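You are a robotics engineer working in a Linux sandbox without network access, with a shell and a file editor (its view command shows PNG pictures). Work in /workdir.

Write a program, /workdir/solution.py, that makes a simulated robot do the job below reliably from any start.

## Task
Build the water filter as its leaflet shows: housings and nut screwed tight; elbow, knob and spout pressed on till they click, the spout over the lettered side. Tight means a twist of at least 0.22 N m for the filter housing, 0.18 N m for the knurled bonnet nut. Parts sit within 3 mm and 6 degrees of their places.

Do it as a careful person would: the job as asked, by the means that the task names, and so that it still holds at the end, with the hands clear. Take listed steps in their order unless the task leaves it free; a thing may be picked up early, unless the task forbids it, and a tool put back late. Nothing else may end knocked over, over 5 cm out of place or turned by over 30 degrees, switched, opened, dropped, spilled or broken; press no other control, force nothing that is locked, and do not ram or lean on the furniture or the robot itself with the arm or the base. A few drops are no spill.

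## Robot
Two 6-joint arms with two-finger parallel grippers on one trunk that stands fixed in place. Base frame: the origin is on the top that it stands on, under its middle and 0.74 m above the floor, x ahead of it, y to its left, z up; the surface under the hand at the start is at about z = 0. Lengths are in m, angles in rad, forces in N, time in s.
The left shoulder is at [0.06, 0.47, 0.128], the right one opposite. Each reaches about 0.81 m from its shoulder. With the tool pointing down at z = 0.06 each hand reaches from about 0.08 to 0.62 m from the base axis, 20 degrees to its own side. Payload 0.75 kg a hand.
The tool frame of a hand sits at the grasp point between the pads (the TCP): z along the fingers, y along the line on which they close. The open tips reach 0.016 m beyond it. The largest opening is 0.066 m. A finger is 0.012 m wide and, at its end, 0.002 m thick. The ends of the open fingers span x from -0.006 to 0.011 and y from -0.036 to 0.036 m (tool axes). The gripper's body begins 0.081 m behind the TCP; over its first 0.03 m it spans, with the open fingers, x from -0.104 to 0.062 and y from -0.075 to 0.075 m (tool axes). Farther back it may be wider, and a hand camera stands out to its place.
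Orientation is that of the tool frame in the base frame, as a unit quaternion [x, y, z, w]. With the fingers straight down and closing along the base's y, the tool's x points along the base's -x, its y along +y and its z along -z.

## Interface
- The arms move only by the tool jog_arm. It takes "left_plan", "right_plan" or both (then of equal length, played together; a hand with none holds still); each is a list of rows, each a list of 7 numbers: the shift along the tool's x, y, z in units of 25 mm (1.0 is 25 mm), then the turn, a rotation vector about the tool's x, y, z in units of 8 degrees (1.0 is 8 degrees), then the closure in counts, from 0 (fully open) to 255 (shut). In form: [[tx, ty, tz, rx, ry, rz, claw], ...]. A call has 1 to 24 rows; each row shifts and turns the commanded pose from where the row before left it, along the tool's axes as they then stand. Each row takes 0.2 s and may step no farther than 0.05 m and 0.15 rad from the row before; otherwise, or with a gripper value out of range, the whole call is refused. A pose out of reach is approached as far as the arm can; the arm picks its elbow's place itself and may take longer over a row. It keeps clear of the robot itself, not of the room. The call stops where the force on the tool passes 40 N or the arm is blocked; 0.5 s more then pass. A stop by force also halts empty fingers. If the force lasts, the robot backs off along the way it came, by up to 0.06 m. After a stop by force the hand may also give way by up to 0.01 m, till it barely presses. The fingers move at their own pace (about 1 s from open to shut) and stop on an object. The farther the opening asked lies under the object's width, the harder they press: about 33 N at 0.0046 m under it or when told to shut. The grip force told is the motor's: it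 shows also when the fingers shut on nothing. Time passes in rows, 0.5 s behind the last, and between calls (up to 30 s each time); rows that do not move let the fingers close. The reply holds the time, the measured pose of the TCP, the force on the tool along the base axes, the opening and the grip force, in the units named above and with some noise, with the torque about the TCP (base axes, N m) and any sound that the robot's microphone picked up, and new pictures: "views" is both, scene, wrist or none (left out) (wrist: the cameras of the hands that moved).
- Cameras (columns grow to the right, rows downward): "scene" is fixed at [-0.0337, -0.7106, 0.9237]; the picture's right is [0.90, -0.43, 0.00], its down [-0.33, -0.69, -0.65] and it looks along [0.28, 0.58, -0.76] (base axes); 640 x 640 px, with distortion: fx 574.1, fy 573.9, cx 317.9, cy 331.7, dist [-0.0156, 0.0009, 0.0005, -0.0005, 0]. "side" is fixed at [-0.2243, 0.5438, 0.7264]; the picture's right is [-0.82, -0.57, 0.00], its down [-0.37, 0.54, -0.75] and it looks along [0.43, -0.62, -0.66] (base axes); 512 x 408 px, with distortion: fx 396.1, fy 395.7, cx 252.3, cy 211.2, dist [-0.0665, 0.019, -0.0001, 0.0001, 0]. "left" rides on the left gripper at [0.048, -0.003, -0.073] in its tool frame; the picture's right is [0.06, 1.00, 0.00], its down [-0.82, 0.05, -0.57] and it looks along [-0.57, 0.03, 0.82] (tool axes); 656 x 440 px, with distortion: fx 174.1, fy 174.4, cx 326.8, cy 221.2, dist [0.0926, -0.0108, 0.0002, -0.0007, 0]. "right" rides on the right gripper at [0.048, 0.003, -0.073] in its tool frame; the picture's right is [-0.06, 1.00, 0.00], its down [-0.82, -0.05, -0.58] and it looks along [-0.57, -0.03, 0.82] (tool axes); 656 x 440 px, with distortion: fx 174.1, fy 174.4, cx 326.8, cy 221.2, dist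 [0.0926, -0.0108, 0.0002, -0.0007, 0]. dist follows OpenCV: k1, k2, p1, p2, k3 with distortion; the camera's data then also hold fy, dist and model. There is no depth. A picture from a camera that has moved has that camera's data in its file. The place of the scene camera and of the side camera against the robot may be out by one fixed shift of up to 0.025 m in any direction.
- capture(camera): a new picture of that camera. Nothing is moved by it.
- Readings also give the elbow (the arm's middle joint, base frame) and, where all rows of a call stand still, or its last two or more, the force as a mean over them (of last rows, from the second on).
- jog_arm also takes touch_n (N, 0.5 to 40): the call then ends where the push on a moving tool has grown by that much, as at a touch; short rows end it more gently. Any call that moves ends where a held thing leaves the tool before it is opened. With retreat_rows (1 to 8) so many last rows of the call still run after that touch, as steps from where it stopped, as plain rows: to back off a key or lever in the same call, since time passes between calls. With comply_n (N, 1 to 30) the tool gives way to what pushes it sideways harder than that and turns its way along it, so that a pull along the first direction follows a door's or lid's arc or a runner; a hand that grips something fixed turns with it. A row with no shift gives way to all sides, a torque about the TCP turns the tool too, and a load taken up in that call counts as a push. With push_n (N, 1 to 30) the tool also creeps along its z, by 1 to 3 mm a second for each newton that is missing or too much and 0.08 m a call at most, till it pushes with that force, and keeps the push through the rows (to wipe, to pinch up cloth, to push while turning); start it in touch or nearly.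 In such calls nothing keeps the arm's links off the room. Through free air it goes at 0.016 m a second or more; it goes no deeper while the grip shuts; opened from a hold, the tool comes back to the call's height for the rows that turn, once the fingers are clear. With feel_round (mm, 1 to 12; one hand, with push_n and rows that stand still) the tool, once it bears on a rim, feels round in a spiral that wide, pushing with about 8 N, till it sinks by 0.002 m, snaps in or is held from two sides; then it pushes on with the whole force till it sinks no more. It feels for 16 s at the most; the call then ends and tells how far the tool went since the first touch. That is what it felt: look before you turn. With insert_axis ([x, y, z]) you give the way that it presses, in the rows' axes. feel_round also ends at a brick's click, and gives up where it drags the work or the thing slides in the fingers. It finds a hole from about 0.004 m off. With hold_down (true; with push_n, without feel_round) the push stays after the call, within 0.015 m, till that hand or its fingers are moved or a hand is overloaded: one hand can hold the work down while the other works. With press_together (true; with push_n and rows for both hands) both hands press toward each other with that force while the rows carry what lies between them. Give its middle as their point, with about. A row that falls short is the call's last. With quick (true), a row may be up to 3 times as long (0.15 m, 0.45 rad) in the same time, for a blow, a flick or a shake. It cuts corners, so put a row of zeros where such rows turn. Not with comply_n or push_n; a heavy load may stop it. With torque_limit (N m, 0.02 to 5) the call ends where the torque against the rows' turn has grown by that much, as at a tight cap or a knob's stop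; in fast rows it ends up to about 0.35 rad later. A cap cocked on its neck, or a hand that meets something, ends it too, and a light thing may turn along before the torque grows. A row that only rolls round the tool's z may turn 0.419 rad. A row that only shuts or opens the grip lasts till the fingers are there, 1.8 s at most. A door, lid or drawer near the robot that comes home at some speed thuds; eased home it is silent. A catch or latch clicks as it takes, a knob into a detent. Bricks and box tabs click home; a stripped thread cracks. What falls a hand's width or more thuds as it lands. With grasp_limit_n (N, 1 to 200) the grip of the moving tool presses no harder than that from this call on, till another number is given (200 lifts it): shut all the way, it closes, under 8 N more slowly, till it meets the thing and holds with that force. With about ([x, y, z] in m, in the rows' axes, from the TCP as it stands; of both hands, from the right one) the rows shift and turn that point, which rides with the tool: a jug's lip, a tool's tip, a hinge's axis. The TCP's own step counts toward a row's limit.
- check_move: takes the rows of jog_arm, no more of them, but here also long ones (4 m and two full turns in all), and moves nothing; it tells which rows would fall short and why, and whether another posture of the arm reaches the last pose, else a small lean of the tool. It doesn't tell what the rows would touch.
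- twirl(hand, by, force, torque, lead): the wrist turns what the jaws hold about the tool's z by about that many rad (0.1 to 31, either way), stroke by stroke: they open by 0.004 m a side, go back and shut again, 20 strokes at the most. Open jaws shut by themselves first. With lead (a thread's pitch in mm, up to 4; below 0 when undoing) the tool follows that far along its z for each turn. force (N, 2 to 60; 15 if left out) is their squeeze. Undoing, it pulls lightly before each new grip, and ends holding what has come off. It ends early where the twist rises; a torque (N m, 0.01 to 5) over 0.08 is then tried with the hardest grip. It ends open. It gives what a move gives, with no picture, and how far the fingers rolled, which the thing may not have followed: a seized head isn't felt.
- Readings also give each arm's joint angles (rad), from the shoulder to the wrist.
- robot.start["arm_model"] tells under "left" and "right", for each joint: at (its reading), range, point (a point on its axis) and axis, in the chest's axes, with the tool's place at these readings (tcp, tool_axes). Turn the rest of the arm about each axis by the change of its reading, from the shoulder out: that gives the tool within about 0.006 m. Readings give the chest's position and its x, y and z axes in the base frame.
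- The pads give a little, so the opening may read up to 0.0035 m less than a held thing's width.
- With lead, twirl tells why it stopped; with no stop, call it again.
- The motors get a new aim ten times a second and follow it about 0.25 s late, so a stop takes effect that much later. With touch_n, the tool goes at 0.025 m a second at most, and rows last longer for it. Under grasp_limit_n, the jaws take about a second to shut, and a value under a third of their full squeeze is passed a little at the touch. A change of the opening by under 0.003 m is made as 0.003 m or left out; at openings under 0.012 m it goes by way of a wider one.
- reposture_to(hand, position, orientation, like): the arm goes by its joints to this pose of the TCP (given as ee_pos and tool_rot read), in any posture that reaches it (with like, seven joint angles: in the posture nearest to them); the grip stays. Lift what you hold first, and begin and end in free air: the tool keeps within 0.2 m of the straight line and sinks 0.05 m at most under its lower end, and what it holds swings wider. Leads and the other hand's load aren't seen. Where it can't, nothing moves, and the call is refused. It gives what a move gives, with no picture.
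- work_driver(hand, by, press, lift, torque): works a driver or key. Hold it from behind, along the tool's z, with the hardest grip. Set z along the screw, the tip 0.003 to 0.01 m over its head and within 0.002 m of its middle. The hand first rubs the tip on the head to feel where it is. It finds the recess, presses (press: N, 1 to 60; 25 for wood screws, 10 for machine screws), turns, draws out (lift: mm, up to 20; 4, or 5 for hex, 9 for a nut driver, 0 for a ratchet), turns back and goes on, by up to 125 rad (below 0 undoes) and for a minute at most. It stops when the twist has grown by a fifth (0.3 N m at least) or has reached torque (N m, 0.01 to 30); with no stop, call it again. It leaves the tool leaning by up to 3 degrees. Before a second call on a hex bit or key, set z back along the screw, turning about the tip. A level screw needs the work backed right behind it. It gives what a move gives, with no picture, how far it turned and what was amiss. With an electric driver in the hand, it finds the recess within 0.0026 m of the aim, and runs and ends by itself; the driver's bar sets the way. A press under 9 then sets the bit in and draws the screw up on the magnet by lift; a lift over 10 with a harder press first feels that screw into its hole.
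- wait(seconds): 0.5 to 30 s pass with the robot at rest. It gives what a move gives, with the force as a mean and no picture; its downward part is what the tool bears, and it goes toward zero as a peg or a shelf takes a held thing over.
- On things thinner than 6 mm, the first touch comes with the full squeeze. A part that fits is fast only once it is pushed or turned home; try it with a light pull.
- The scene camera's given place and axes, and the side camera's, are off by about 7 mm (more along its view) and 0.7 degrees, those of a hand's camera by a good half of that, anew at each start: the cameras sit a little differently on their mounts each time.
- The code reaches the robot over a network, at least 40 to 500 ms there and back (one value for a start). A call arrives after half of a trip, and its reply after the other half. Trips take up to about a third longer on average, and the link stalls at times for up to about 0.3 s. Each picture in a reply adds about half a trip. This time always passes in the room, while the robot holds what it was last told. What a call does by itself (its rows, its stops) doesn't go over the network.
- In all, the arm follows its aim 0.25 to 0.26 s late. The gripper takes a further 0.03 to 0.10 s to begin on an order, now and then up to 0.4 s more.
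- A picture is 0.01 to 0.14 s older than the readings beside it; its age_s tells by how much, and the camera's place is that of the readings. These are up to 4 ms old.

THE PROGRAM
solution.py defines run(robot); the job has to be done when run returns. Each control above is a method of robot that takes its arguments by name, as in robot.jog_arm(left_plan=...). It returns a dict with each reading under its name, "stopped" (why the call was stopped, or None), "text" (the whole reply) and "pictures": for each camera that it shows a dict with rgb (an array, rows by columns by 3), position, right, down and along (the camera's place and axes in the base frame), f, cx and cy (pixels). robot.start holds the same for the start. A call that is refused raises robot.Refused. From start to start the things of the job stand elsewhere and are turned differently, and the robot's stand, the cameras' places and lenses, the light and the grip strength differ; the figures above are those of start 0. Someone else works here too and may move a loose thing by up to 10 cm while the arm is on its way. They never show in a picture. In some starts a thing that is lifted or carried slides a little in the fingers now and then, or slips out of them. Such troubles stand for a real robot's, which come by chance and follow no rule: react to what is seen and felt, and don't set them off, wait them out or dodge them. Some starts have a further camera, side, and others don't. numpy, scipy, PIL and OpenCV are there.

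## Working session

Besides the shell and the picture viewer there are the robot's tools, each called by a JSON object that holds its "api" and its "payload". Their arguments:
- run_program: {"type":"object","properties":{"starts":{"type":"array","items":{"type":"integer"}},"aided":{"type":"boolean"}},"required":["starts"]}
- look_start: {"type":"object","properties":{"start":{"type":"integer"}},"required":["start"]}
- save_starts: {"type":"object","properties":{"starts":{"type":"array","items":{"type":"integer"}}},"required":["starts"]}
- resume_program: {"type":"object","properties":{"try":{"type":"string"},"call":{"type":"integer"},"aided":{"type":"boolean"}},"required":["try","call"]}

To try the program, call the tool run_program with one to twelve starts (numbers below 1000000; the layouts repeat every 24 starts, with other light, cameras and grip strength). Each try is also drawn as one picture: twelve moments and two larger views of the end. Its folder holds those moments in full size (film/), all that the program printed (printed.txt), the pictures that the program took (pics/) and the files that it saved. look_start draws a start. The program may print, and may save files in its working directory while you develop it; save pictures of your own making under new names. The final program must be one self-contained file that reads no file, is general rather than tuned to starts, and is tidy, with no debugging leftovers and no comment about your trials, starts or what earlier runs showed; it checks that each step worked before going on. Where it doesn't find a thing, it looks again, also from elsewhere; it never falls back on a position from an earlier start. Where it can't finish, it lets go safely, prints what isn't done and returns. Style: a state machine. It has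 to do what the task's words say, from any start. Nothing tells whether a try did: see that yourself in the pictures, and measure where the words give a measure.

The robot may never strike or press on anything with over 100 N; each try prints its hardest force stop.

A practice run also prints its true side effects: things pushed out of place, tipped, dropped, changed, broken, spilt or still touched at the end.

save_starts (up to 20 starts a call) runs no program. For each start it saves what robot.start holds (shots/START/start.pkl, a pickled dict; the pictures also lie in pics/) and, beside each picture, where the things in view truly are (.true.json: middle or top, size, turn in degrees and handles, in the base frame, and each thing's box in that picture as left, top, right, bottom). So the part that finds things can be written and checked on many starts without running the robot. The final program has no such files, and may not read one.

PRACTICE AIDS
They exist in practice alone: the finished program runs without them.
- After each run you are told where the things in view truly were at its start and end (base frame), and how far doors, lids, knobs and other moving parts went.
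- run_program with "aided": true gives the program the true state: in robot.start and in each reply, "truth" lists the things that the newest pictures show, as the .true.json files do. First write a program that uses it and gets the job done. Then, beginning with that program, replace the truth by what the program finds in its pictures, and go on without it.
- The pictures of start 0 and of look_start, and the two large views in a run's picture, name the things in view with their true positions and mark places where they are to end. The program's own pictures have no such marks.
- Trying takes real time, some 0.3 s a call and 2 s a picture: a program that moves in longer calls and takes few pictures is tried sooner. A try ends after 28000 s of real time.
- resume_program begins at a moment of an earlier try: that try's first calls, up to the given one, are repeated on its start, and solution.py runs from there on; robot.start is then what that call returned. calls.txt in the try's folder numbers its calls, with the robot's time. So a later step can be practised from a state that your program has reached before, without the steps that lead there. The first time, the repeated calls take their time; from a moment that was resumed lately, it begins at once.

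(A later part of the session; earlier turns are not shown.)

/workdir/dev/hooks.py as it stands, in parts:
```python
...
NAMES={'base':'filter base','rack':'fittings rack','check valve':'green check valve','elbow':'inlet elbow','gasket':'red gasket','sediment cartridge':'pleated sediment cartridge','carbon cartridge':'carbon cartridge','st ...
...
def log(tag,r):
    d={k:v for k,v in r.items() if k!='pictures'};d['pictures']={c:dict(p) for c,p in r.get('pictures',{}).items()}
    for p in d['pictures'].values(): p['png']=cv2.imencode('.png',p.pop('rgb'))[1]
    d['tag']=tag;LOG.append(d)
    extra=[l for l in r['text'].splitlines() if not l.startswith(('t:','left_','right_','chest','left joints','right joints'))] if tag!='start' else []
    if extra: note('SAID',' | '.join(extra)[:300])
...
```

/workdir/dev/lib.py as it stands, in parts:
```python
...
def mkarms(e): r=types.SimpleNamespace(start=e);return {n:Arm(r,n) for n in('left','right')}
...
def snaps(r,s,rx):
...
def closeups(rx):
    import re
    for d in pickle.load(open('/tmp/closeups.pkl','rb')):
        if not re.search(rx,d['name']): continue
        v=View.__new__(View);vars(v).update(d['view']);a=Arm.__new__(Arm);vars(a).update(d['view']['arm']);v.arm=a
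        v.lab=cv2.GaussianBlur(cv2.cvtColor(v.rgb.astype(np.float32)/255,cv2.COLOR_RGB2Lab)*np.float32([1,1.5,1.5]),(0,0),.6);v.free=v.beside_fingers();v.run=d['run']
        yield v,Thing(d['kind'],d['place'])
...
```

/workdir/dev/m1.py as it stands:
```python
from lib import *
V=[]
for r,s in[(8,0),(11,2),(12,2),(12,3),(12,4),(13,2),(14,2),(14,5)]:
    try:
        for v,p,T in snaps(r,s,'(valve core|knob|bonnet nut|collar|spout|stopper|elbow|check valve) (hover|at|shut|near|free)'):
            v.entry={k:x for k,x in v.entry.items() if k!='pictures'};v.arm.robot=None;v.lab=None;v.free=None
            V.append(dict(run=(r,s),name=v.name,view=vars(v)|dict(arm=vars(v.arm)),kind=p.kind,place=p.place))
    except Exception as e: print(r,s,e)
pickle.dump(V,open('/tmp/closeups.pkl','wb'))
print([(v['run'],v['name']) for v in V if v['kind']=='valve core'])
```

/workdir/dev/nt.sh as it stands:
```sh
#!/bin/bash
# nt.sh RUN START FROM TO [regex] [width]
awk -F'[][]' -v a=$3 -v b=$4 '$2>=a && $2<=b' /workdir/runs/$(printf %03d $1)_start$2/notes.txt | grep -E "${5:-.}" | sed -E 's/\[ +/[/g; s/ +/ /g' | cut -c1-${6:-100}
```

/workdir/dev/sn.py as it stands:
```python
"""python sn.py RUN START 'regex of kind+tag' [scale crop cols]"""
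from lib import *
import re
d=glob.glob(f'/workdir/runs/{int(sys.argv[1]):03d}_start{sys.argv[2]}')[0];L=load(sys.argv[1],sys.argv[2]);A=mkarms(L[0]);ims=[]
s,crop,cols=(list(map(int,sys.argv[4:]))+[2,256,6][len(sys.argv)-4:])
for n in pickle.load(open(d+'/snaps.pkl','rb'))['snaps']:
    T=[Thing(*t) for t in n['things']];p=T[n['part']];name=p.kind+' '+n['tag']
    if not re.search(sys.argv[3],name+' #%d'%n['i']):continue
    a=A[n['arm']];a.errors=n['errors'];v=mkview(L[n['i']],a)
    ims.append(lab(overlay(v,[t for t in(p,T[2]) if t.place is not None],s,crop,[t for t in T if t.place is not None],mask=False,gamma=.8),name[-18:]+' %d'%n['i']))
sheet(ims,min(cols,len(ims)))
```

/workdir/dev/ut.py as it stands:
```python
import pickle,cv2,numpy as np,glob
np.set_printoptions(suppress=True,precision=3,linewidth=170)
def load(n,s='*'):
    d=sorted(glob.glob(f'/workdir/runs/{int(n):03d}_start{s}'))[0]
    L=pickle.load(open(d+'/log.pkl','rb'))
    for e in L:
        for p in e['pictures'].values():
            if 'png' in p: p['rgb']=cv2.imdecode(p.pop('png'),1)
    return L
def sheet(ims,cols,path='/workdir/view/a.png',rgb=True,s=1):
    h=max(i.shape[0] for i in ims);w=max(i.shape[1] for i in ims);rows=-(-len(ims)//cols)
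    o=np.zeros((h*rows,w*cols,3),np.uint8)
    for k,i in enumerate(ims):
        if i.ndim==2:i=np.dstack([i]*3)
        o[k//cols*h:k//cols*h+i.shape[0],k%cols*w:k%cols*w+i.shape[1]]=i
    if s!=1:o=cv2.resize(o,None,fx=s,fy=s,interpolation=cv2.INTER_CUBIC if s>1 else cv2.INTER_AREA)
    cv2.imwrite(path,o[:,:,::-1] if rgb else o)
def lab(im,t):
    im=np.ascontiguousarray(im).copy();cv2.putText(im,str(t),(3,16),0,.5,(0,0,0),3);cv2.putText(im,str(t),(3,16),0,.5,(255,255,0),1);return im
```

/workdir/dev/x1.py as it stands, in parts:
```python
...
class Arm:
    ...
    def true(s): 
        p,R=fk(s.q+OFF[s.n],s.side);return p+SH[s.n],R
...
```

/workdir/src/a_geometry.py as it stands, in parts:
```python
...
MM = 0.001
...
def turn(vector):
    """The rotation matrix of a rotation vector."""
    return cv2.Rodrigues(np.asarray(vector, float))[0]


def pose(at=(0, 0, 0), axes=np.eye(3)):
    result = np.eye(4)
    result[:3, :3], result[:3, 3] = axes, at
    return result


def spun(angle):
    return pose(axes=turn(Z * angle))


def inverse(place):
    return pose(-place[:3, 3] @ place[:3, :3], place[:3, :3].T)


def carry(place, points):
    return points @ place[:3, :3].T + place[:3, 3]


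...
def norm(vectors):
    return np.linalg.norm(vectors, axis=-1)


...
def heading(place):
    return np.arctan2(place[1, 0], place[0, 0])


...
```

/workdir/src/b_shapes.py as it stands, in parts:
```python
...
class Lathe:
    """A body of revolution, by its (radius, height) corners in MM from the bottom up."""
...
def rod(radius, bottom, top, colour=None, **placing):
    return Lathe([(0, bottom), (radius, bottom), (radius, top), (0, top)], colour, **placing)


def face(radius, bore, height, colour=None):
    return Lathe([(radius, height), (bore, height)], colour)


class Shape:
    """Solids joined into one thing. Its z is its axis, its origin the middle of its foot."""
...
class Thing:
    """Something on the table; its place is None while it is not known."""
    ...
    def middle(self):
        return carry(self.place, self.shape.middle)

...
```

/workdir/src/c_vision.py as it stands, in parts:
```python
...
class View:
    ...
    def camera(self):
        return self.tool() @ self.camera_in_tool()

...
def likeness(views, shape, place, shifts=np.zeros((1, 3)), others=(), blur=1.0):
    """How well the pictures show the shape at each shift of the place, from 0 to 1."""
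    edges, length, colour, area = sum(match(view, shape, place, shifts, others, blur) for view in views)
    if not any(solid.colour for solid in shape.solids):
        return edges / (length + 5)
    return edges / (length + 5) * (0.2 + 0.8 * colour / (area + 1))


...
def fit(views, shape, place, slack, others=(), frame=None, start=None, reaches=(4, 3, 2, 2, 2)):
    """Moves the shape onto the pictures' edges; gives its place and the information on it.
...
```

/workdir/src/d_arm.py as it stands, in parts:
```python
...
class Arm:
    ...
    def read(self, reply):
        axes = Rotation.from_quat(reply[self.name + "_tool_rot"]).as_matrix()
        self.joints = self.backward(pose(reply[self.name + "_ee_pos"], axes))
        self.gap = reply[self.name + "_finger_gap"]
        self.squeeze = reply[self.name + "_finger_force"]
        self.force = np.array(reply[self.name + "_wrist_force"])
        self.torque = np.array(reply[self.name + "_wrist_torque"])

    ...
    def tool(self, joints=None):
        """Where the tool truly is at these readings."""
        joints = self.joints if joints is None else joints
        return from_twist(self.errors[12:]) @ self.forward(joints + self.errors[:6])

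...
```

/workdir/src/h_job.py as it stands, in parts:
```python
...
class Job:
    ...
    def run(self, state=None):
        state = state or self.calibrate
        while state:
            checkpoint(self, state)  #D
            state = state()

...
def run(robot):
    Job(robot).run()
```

```bash
cd /workdir/dev && export OMP_NUM_THREADS=1 OPENBLAS_NUM_THREADS=1; python - <<'E'
import json,glob,numpy as np
out=[];sizes={}
for s in range(24):
    seen=set()
    for f in glob.glob(f'../shots/{s}/pics/*.true.json'):
        for t in json.load(open(f))['things']:
            k=(t['name'],tuple(t['centre']))
            if k in seen: continue
            seen.add(k);c=np.array(t['centre'][:2]);sizes[t['name']]=t['size']
            d=min(np.hypot(*(c-(.06,y))) for y in(-.47,.47));p=np.hypot(*c)
            if d<.17 or p<.11: out.append((round(min(d,p+.03),3),s,t['name'][-6:],t['centre'][:2]))
print(sorted(out)[:34]);print(sizes)
E
python - <<'E'
from lib import *
exec(open('hooks.py').read().split('def note')[0])
for s in (6,11,12,13,16):
    d=f'/workdir/runs/021_start{s}';L=pickle.load(open(d+'/log.pkl','rb'));S=pickle.load(open(d+'/snaps.pkl','rb'))['snaps'];A=mkarms(L[0]);o=[]
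    for n in S:
        if n['tag'] not in('shut','near'):continue
        p=Thing(*n['things'][n['part']]);e=L[n['i']];arm=A[n['arm']];arm.errors=n['errors'];arm.read(e)
        t=min([t for t in e['truth'] if t['name']==NAMES[p.kind]],key=lambda t:norm(t['centre']-p.middle()));c=carry(inverse(arm.tool()),np.array(t['centre']))/MM
        if n['tag']=='shut': c0,g0=c,arm.gap
        elif norm(c-c0)>2.5 or t['tilt']>2 or abs(arm.gap-g0)>.0004: o.append((p.kind,n['i'],np.round(c-c0).tolist(),t['tilt'],g0,arm.gap))
    print(s,o)
E
./nt.sh 21 16 384 392 'moved|TRUE|pinch' 150; python sn.py 21 16 'housing (hover|at|shut|near)' 2 400 5
```

```text
[(np.float64(0.103), 9, ' valve', [0.061, 0.041]), (np.float64(0.106), 23, ' valve', [0.025, 0.072]), (np.float64(0.114), 1, 'e core', [0.066, -0.356]), (np.float64(0.115), 12, 'e core', [0.092, -0.36]), (np.float64(0.118), 11, ' valve', [0.019, 0.086]), (np.float64(0.118), 20, ' valve', [0.042, 0.077]), (np.float64(0.119), 10, 'e core', [0.133, -0.376]), (np.float64(0.123), 22, ' valve', [-0.013, 0.092]), (np.float64(0.124), 7, ' spout', [0.184, -0.468]), (np.float64(0.125), 13, ' valve', [0.027, 0.091]), (np.float64(0.129), 22, ' spout', [0.184, -0.436]), (np.float64(0.132), 15, ' valve', [0.097, 0.031]), (np.float64(0.133), 23, ' spout', [0.192, -0.489]), (np.float64(0.135), 11, 'e core', [0.12, -0.349]), (np.float64(0.135), 19, 'e core', [0.161, -0.38]), (np.float64(0.135), 21, 'gasket', [0.068, 0.335]), (np.float64(0.137), 14, 'gasket', [0.096, 0.338]), (np.float64(0.138), 3, 'e core', [0.08, -0.333]), (np.float64(0.139), 5, 'gasket', [0.077, 0.332]), (np.float64(0.139), 6, 'gasket', [0.125, 0.347]), (np.float64(0.14), 9, 'e core', [0.108, -0.339]), (np.float64(0.14), 9, 'gasket', [0.045, 0.1]), (np.float64(0.142), 13, 'gasket',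 [0.04, 0.329]), (np.float64(0.143), 22, 'e core', [0.13, -0.345]), (np.float64(0.144), 12, ' spout', [0.199, -0.506]), (np.float64(0.146), 17, ' spout', [0.205, -0.454]), (np.float64(0.147), 19, 'gasket', [0.101, 0.329]), (np.float64(0.15), 8, 'e core', [0.093, -0.324]), (np.float64(0.151), 2, ' spout', [0.211, -0.482]), (np.float64(0.152), 18, ' spout', [0.212, -0.476]), (np.float64(0.153), 0, ' spout', [0.212, -0.483]), (np.float64(0.155), 7, 'gasket', [0.156, 0.348]), (np.float64(0.155), 7, 'topper', [0.204, -0.413]), (np.float64(0.155), 12, 'gasket', [0.112, 0.324])]
{'filter base': [0.31, 0.09, 0.056], 'green check valve': [0.012, 0.012, 0.012], 'red gasket': [0.058, 0.058, 0.005], 'pleated sediment cartridge': [0.034, 0.034, 0.085], 'cartridge stopper': [0.026, 0.026, 0.022], 'carbon cartridge': [0.034, 0.034, 0.085], 'brass valve core': [0.016, 0.016, 0.046], 'spout collar': [0.036, 0.036, 0.016], 'inlet elbow': [0.033, 0.018, 0.035], 'filter housing': [0.057, 0.057, 0.13], 'knurled bonnet nut': [0.034, 0.034, 0.013], 'blue tap knob': [0.031, 0.031, 0.023], 'gooseneck spout': [0.031, 0.073, 0.129], 'fittings rack': [0.23, 0.084, 0.022]}
6 [('check valve', 50, [-1.0, 3.0, -1.0], 0, 0.0106, 0.0106), ('gasket', 118, [-2.0, 0.0, -0.0], 3, 0.0043, 0.0043), ('gasket', 158, [-0.0, 5.0, -1.0], 3, 0.0043, 0.0043), ('sediment cartridge', 196, [-1.0, 2.0, 0.0], 0, 0.0322, 0.0322), ('stopper', 288, [-2.0, 2.0, 1.0], 1, 0.0127, 0.0127), ('housing', 409, [-2.0, 1.0, 1.0], 0, 0.037, 0.037), ('collar', 691, [4.0, 0.0, 0.0], 0, 0.0335, 0.0335)]
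11 [('elbow', 74, [3.0, 2.0, -1.0], 2, 0.0166, 0.0166), ('gasket', 114, [4.0, 4.0, 0.0], 3, 0.0043, 0.0042), ('gasket', 156, [7.0, 7.0, 1.0], 3, 0.0044, 0.0038), ('sediment cartridge', 200, [3.0, 7.0, 1.0], 1, 0.0322, 0.0322), ('carbon cartridge', 224, [-2.0, -1.0, 1.0], 1, 0.0323, 0.0323), ('stopper', 249, [-2.0, 2.0, -1.0], 1, 0.0127, 0.0127), ('stopper', 293, [4.0, 5.0, -2.0], 1, 0.0127, 0.0127), ('housing', 419, [-0.0, 4.0, 0.0], 1, 0.0368, 0.0368), ('valve core', 521, [6.0, 11.0, -3.0], 1, 0.0146, 0.0146), ('bonnet nut', 565, [-0.0, 4.0, 0.0], 0, 0.0324, 0.0324), ('knob', 687, [11.0, -5.0, 4.0], 0, 0.0294, 0.0294), ('collar', 722, [-1.0, -13.0, 0.0], 0, 0.0334, 0.0334), ('spout', 749, [-2.0, 3.0, -0.0], 2, 0.0098, 0.0098)]
12 [('check valve', 50, [0.0, -3.0, 1.0], 0, 0.0106, 0.0106), ('elbow', 72, [-1.0, -7.0, 1.0], 2, 0.0166, 0.0166), ('gasket', 114, [4.0, -1.0, -0.0], 3, 0.0042, 0.0042), ('gasket', 153, [4.0, -3.0, -1.0], 3, 0.0042, 0.0042), ('sediment cartridge', 194, [3.0, -2.0, 0.0], 0, 0.033, 0.033), ('carbon cartridge', 218, [4.0, -0.0, -1.0], 1, 0.0323, 0.0323), ('stopper', 244, [-7.0, -3.0, 1.0], 0, 0.0128, 0.0128), ('stopper', 301, [3.0, 8.0, -0.0], 0, 0.0128, 0.0128), ('housing', 347, [3.0, 1.0, -2.0], 0, 0.0368, 0.0368), ('housing', 414, [6.0, 0.0, -2.0], 0, 0.0368, 0.0368), ('collar', 577, [4.0, -6.0, 0.0], 0, 0.0326, 0.0326), ('spout', 608, [4.0, -3.0, 1.0], 2, 0.0099, 0.0099)]
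13 [('elbow', 101, [-1.0, -4.0, 0.0], 1, 0.0165, 0.0165), ('gasket', 139, [2.0, 5.0, -0.0], 2, 0.0044, 0.0044), ('gasket', 176, [-0.0, -4.0, 1.0], 3, 0.0042, 0.0042), ('sediment cartridge', 215, [-2.0, -3.0, -0.0], 0, 0.0323, 0.0323), ('carbon cartridge', 239, [4.0, -1.0, -1.0], 0, 0.0323, 0.0323), ('stopper', 267, [-5.0, -1.0, 1.0], 0, 0.0128, 0.0128), ('housing', 358, [3.0, 0.0, -3.0], 1, 0.0367, 0.0367), ('housing', 421, [2.0, -1.0, -1.0], 1, 0.037, 0.037), ('knob', 721, [-2.0, 1.0, 1.0], 1, 0.0295, 0.0295), ('spout', 788, [4.0, -0.0, -1.0], 3, 0.0099, 0.0099)]
16 [('check valve', 51, [5.0, -3.0, -0.0], 0, 0.0108, 0.0108), ('elbow', 74, [1.0, 5.0, 0.0], 2, 0.0166, 0.0166), ('gasket', 116, [2.0, 5.0, 0.0], 3, 0.004, 0.0036), ('gasket', 156, [1.0, 6.0, 0.0], 3, 0.004, 0.004), ('sediment cartridge', 196, [-2.0, 3.0, 1.0], 0, 0.0322, 0.032), ('carbon cartridge', 218, [-2.0, 3.0, 2.0], 1, 0.0322, 0.0322), ('stopper', 241, [3.0, 3.0, -0.0], 0, 0.0126, 0.0126), ('stopper', 286, [1.0, -2.0, -1.0], 0, 0.0126, 0.0126), ('housing', 328, [-2.0, 1.0, 1.0], 1, 0.037, 0.037), ('housing', 423, [-3.0, -1.0, 2.0], 1, 0.037, 0.0368), ('knob', 674, [3.0, -0.0, -0.0], 0, 0.0294, 0.0294), ('spout', 747, [-4.0, 1.0, -1.0], 3, 0.01, 0.01)]
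[384] part moved [1. 3.9 0.7 1.2 0.2 -0. ] [0.391]
[384] TRUE hover [-351.8 188.3 65. ] [0.0, 0.13] yaw -22.0 tilt 0 | mine [-355.4 185.3 61.6] | base [0.202, -0.048] -99.0
[389] part moved [0. -0.4 0.8 2.5 0.3 -0. ] [0.347]
[389] TRUE at [-351.8 188.3 65. ] [0.0, 0.13] yaw -22.0 tilt 0 | mine [-355.6 184.8 62.3] | base [0.202, -0.048] -99.0
[390] pinch [2. -0.3 9.6] gap 0.0368
[390] TRUE shut [-351.8 188.3 65. ] [0.0, 0.13] yaw -22.0 tilt 0 | mine [-355.9 184.8 62.3] | base [0.202, -0.048] -99.0
```

View /workdir/view/a.png

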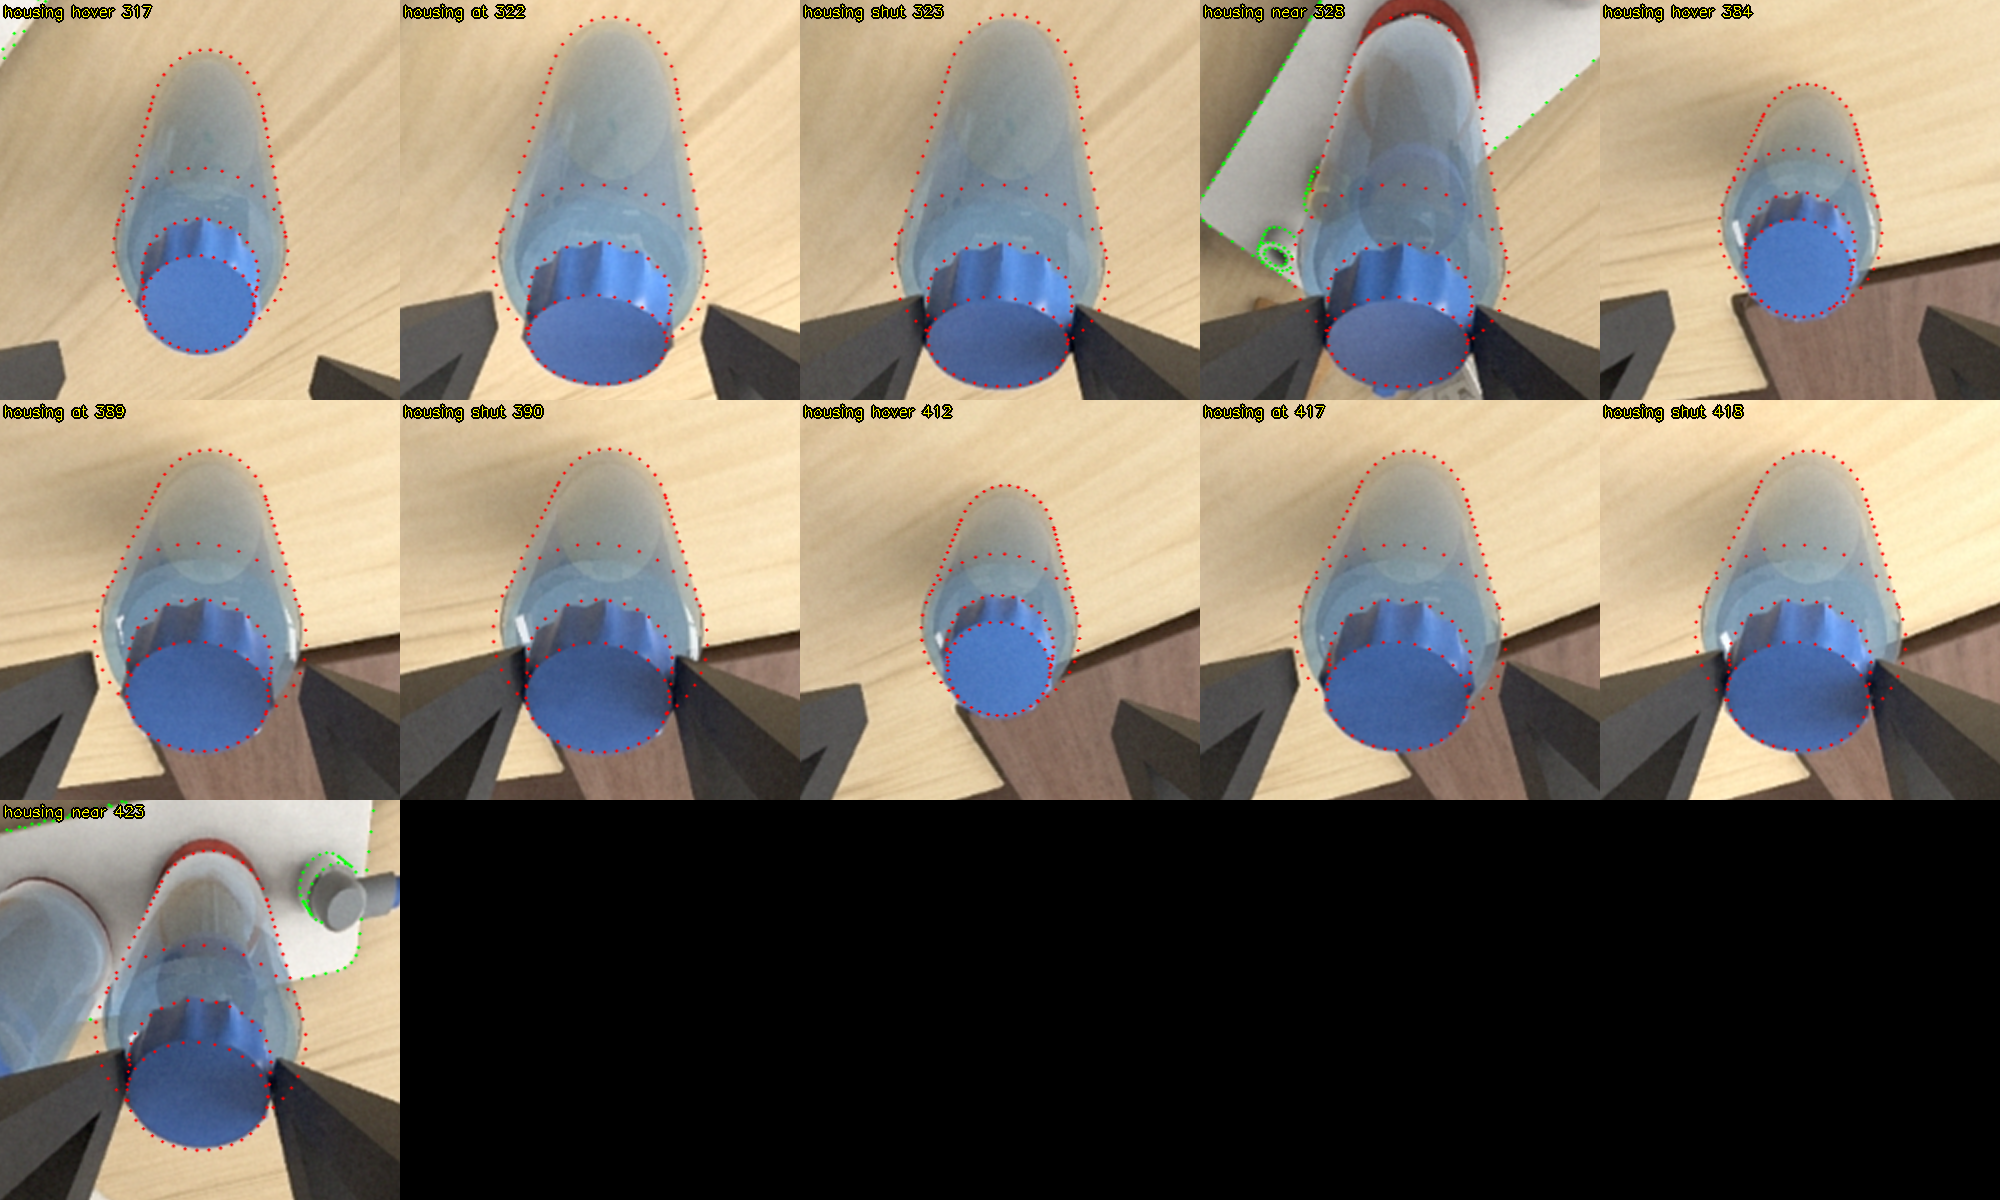

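```bash
cd /workdir/dev && export OMP_NUM_THREADS=1 OPENBLAS_NUM_THREADS=1; sed -i "s/^for r,s in.*/for r,s in[(14,2),(14,5),(21,6),(21,11),(21,12),(21,13),(21,16)]:/; s/(valve core|knob|bonnet nut|collar|spout|stopper|elbow|check valve) (hover|at|shut|near|free)/(valve core|knob|bonnet nut|spout|stopper|housing) (hover|at|after)/" m1.py; sed -i '$d' m1.py; python m1.py; cat > m2.py <<'E'
from lib import *
def neck(R,h,r,low):
    a=np.linspace(0,np.pi,10);b=np.vstack([(0,0,37),np.c_[0*a,R*np.cos(a)-R,h+R*np.sin(a)],(0,-2*R,low)])
    for s,d in zip(b,np.diff(b,axis=0)): yield Lathe([(r,0),(r,norm(d))],at=s,rims=False,axes=turn(X*np.arctan2(-d[1],d[2])))
M={'housing':(0,[27.7,27.3,111,18.3,116,16.8],lambda a,b,c,d,e,f:Shape(Lathe([(a,0),(b,c),(0,116)],"glass",rims=False),Lathe([(a-.1,0),(a,0)]),Lathe([(d,e),(f,130),(0,130)],"blue"))),
'stopper':(13,[12.8,9,12,6.8,6.1],lambda a,b,c,d,e:Shape(rod(5.5,0,9,"grey"),rod(a,b,c,"grey"),Lathe([(d,c),(e,22),(0,22)],"grey"))),
'valve core':(0,[7.5,23.5,3.1,2.5],lambda a,b,c,d:Shape(rod(a,0,b,"brass",rims=False),face(a,c,b,"brass"),rod(c,b,45,"brass",rims=False),face(d,0,46))),
'spout':(8,[15,14,17,7,37,26,98.5,5,86],lambda a,b,c,d,e,*n:Shape(rod(5.8,0,14),rod(a,b,c),rod(d,c,e),*neck(*n))),
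'knob':(0,[10,14.4,20,12],lambda a,b,c,d:Shape(Lathe([(3.4,0),(9,0),(9,a),(b,a),(b,c),(d,23),(0,23)],"blue")))}
for kind in sys.argv[1:]:
    z,x,mk=M[kind];C=[c for c in closeups(kind+' (hover|at)') if likeness([c[0]],c[1].shape,c[1].place)[0]>.2 and not(kind=='spout' and c[0].run[1]==12)][-20:]
    for v,t in C:
        eye=v.camera()[:3,3];m=t.middle();t.place=pose(t.place[:3,3]+(m-eye)*(z*MM-t.place[2,3])/(m-eye)[2])@spun(heading(t.place))
    def sc(x,keep=False):
        S=mk(*x);o=0
        for v,t in C:
            p=fit([v],S,t.place,(5,5,.05,.1,.1,3 if kind=='spout' else .1),reaches=(3,2,2))[0];o+=likeness([v],S,p)[0]
            if keep:t.place=p
        return o/len(C)
    x=np.array(x,float);print(kind,len(C),sc(x,True))
    for st in(.8,.4,.2):
        best=sc(x,True)
        for i in range(len(x)):
            for sg in(1,-1):
                for k in range(3):
                    y=x.copy();y[i]+=sg*st;s=sc(y)
                    if s<=best+3e-4:break
                    best,x=s,y
        print(np.round(x,1),round(best,3),flush=True)
    print(' free z',np.round([fit([v],mk(*x),t.place,(5,5,3,.1,.1,.1))[0][2,3]/MM-z for v,t in C],1))
E
python m2.py housing stopper 'valve core' knob > /tmp/a.txt & python m2.py spout; wait; cat /tmp/a.txt
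```

```text
spout 8 0.6088870455738338
[15.8 15.6 17.   9.4 34.6 25.2 96.1  5.  86. ] 0.659
[15.8 15.6 16.6  9.4 34.6 24.8 96.1  5.  86. ] 0.662
[16.  15.8 16.6  9.4 34.4 24.6 96.1  5.  86. ] 0.669
 free z [-3.4 -0.4 -3.5 -1.4 -3.6 -1.6 -1.8  0.7]
housing 20 0.43491301060700965
[ 27.7  28.9 112.6  18.3 115.2  16.8] 0.449
[ 27.3  28.9 112.2  18.7 115.2  17.2] 0.46
[ 27.5  28.9 112.2  18.7 115.2  17.2] 0.463
 free z [ 0.  -0.1  0.2  0.2 -0.2 -0.4  0.6  1.   0.7  0.6  0.6  1.1  0.8  0.7 -0.6 -0.3 -0.4 -0.4 -0.4 -0.6]
stopper 20 0.48868606289124755
[12.8 10.6 11.2  6.   6.1] 0.506
[12.4 11.  11.2  6.   6.1] 0.512
[12.6 11.  11.2  6.2  6.1] 0.518
 free z [3.7 2.  3.6 2.5 4.6 3.1 5.  2.8 3.1 1.8 3.9 2.7 2.7 2.3 4.4 3.2 4.1 2.2 4.4 4.1]
valve core 18 0.37036163705137887
[ 7.5 21.9  3.1  0.1] 0.415
[ 7.5 23.1  3.1 -0.3] 0.427
[ 7.5 23.1  3.1 -0.3] 0.427
 free z [1.7 2.5 2.1 2.1 0.8 1.7 3.2 1.9 1.5 1.4 2.  2.2 1.9 2.1 2.1 1.7 1.9 3.1]
knob 10 0.5008814438619397
[11.6 14.4 19.2 12. ] 0.51
[11.6 14.  20.  12. ] 0.514
[11.8 14.  20.  12. ] 0.514
 free z [4.3 1.3 4.2 1.9 5.  2.5 3.9 1.7 4.2 1.9]
```

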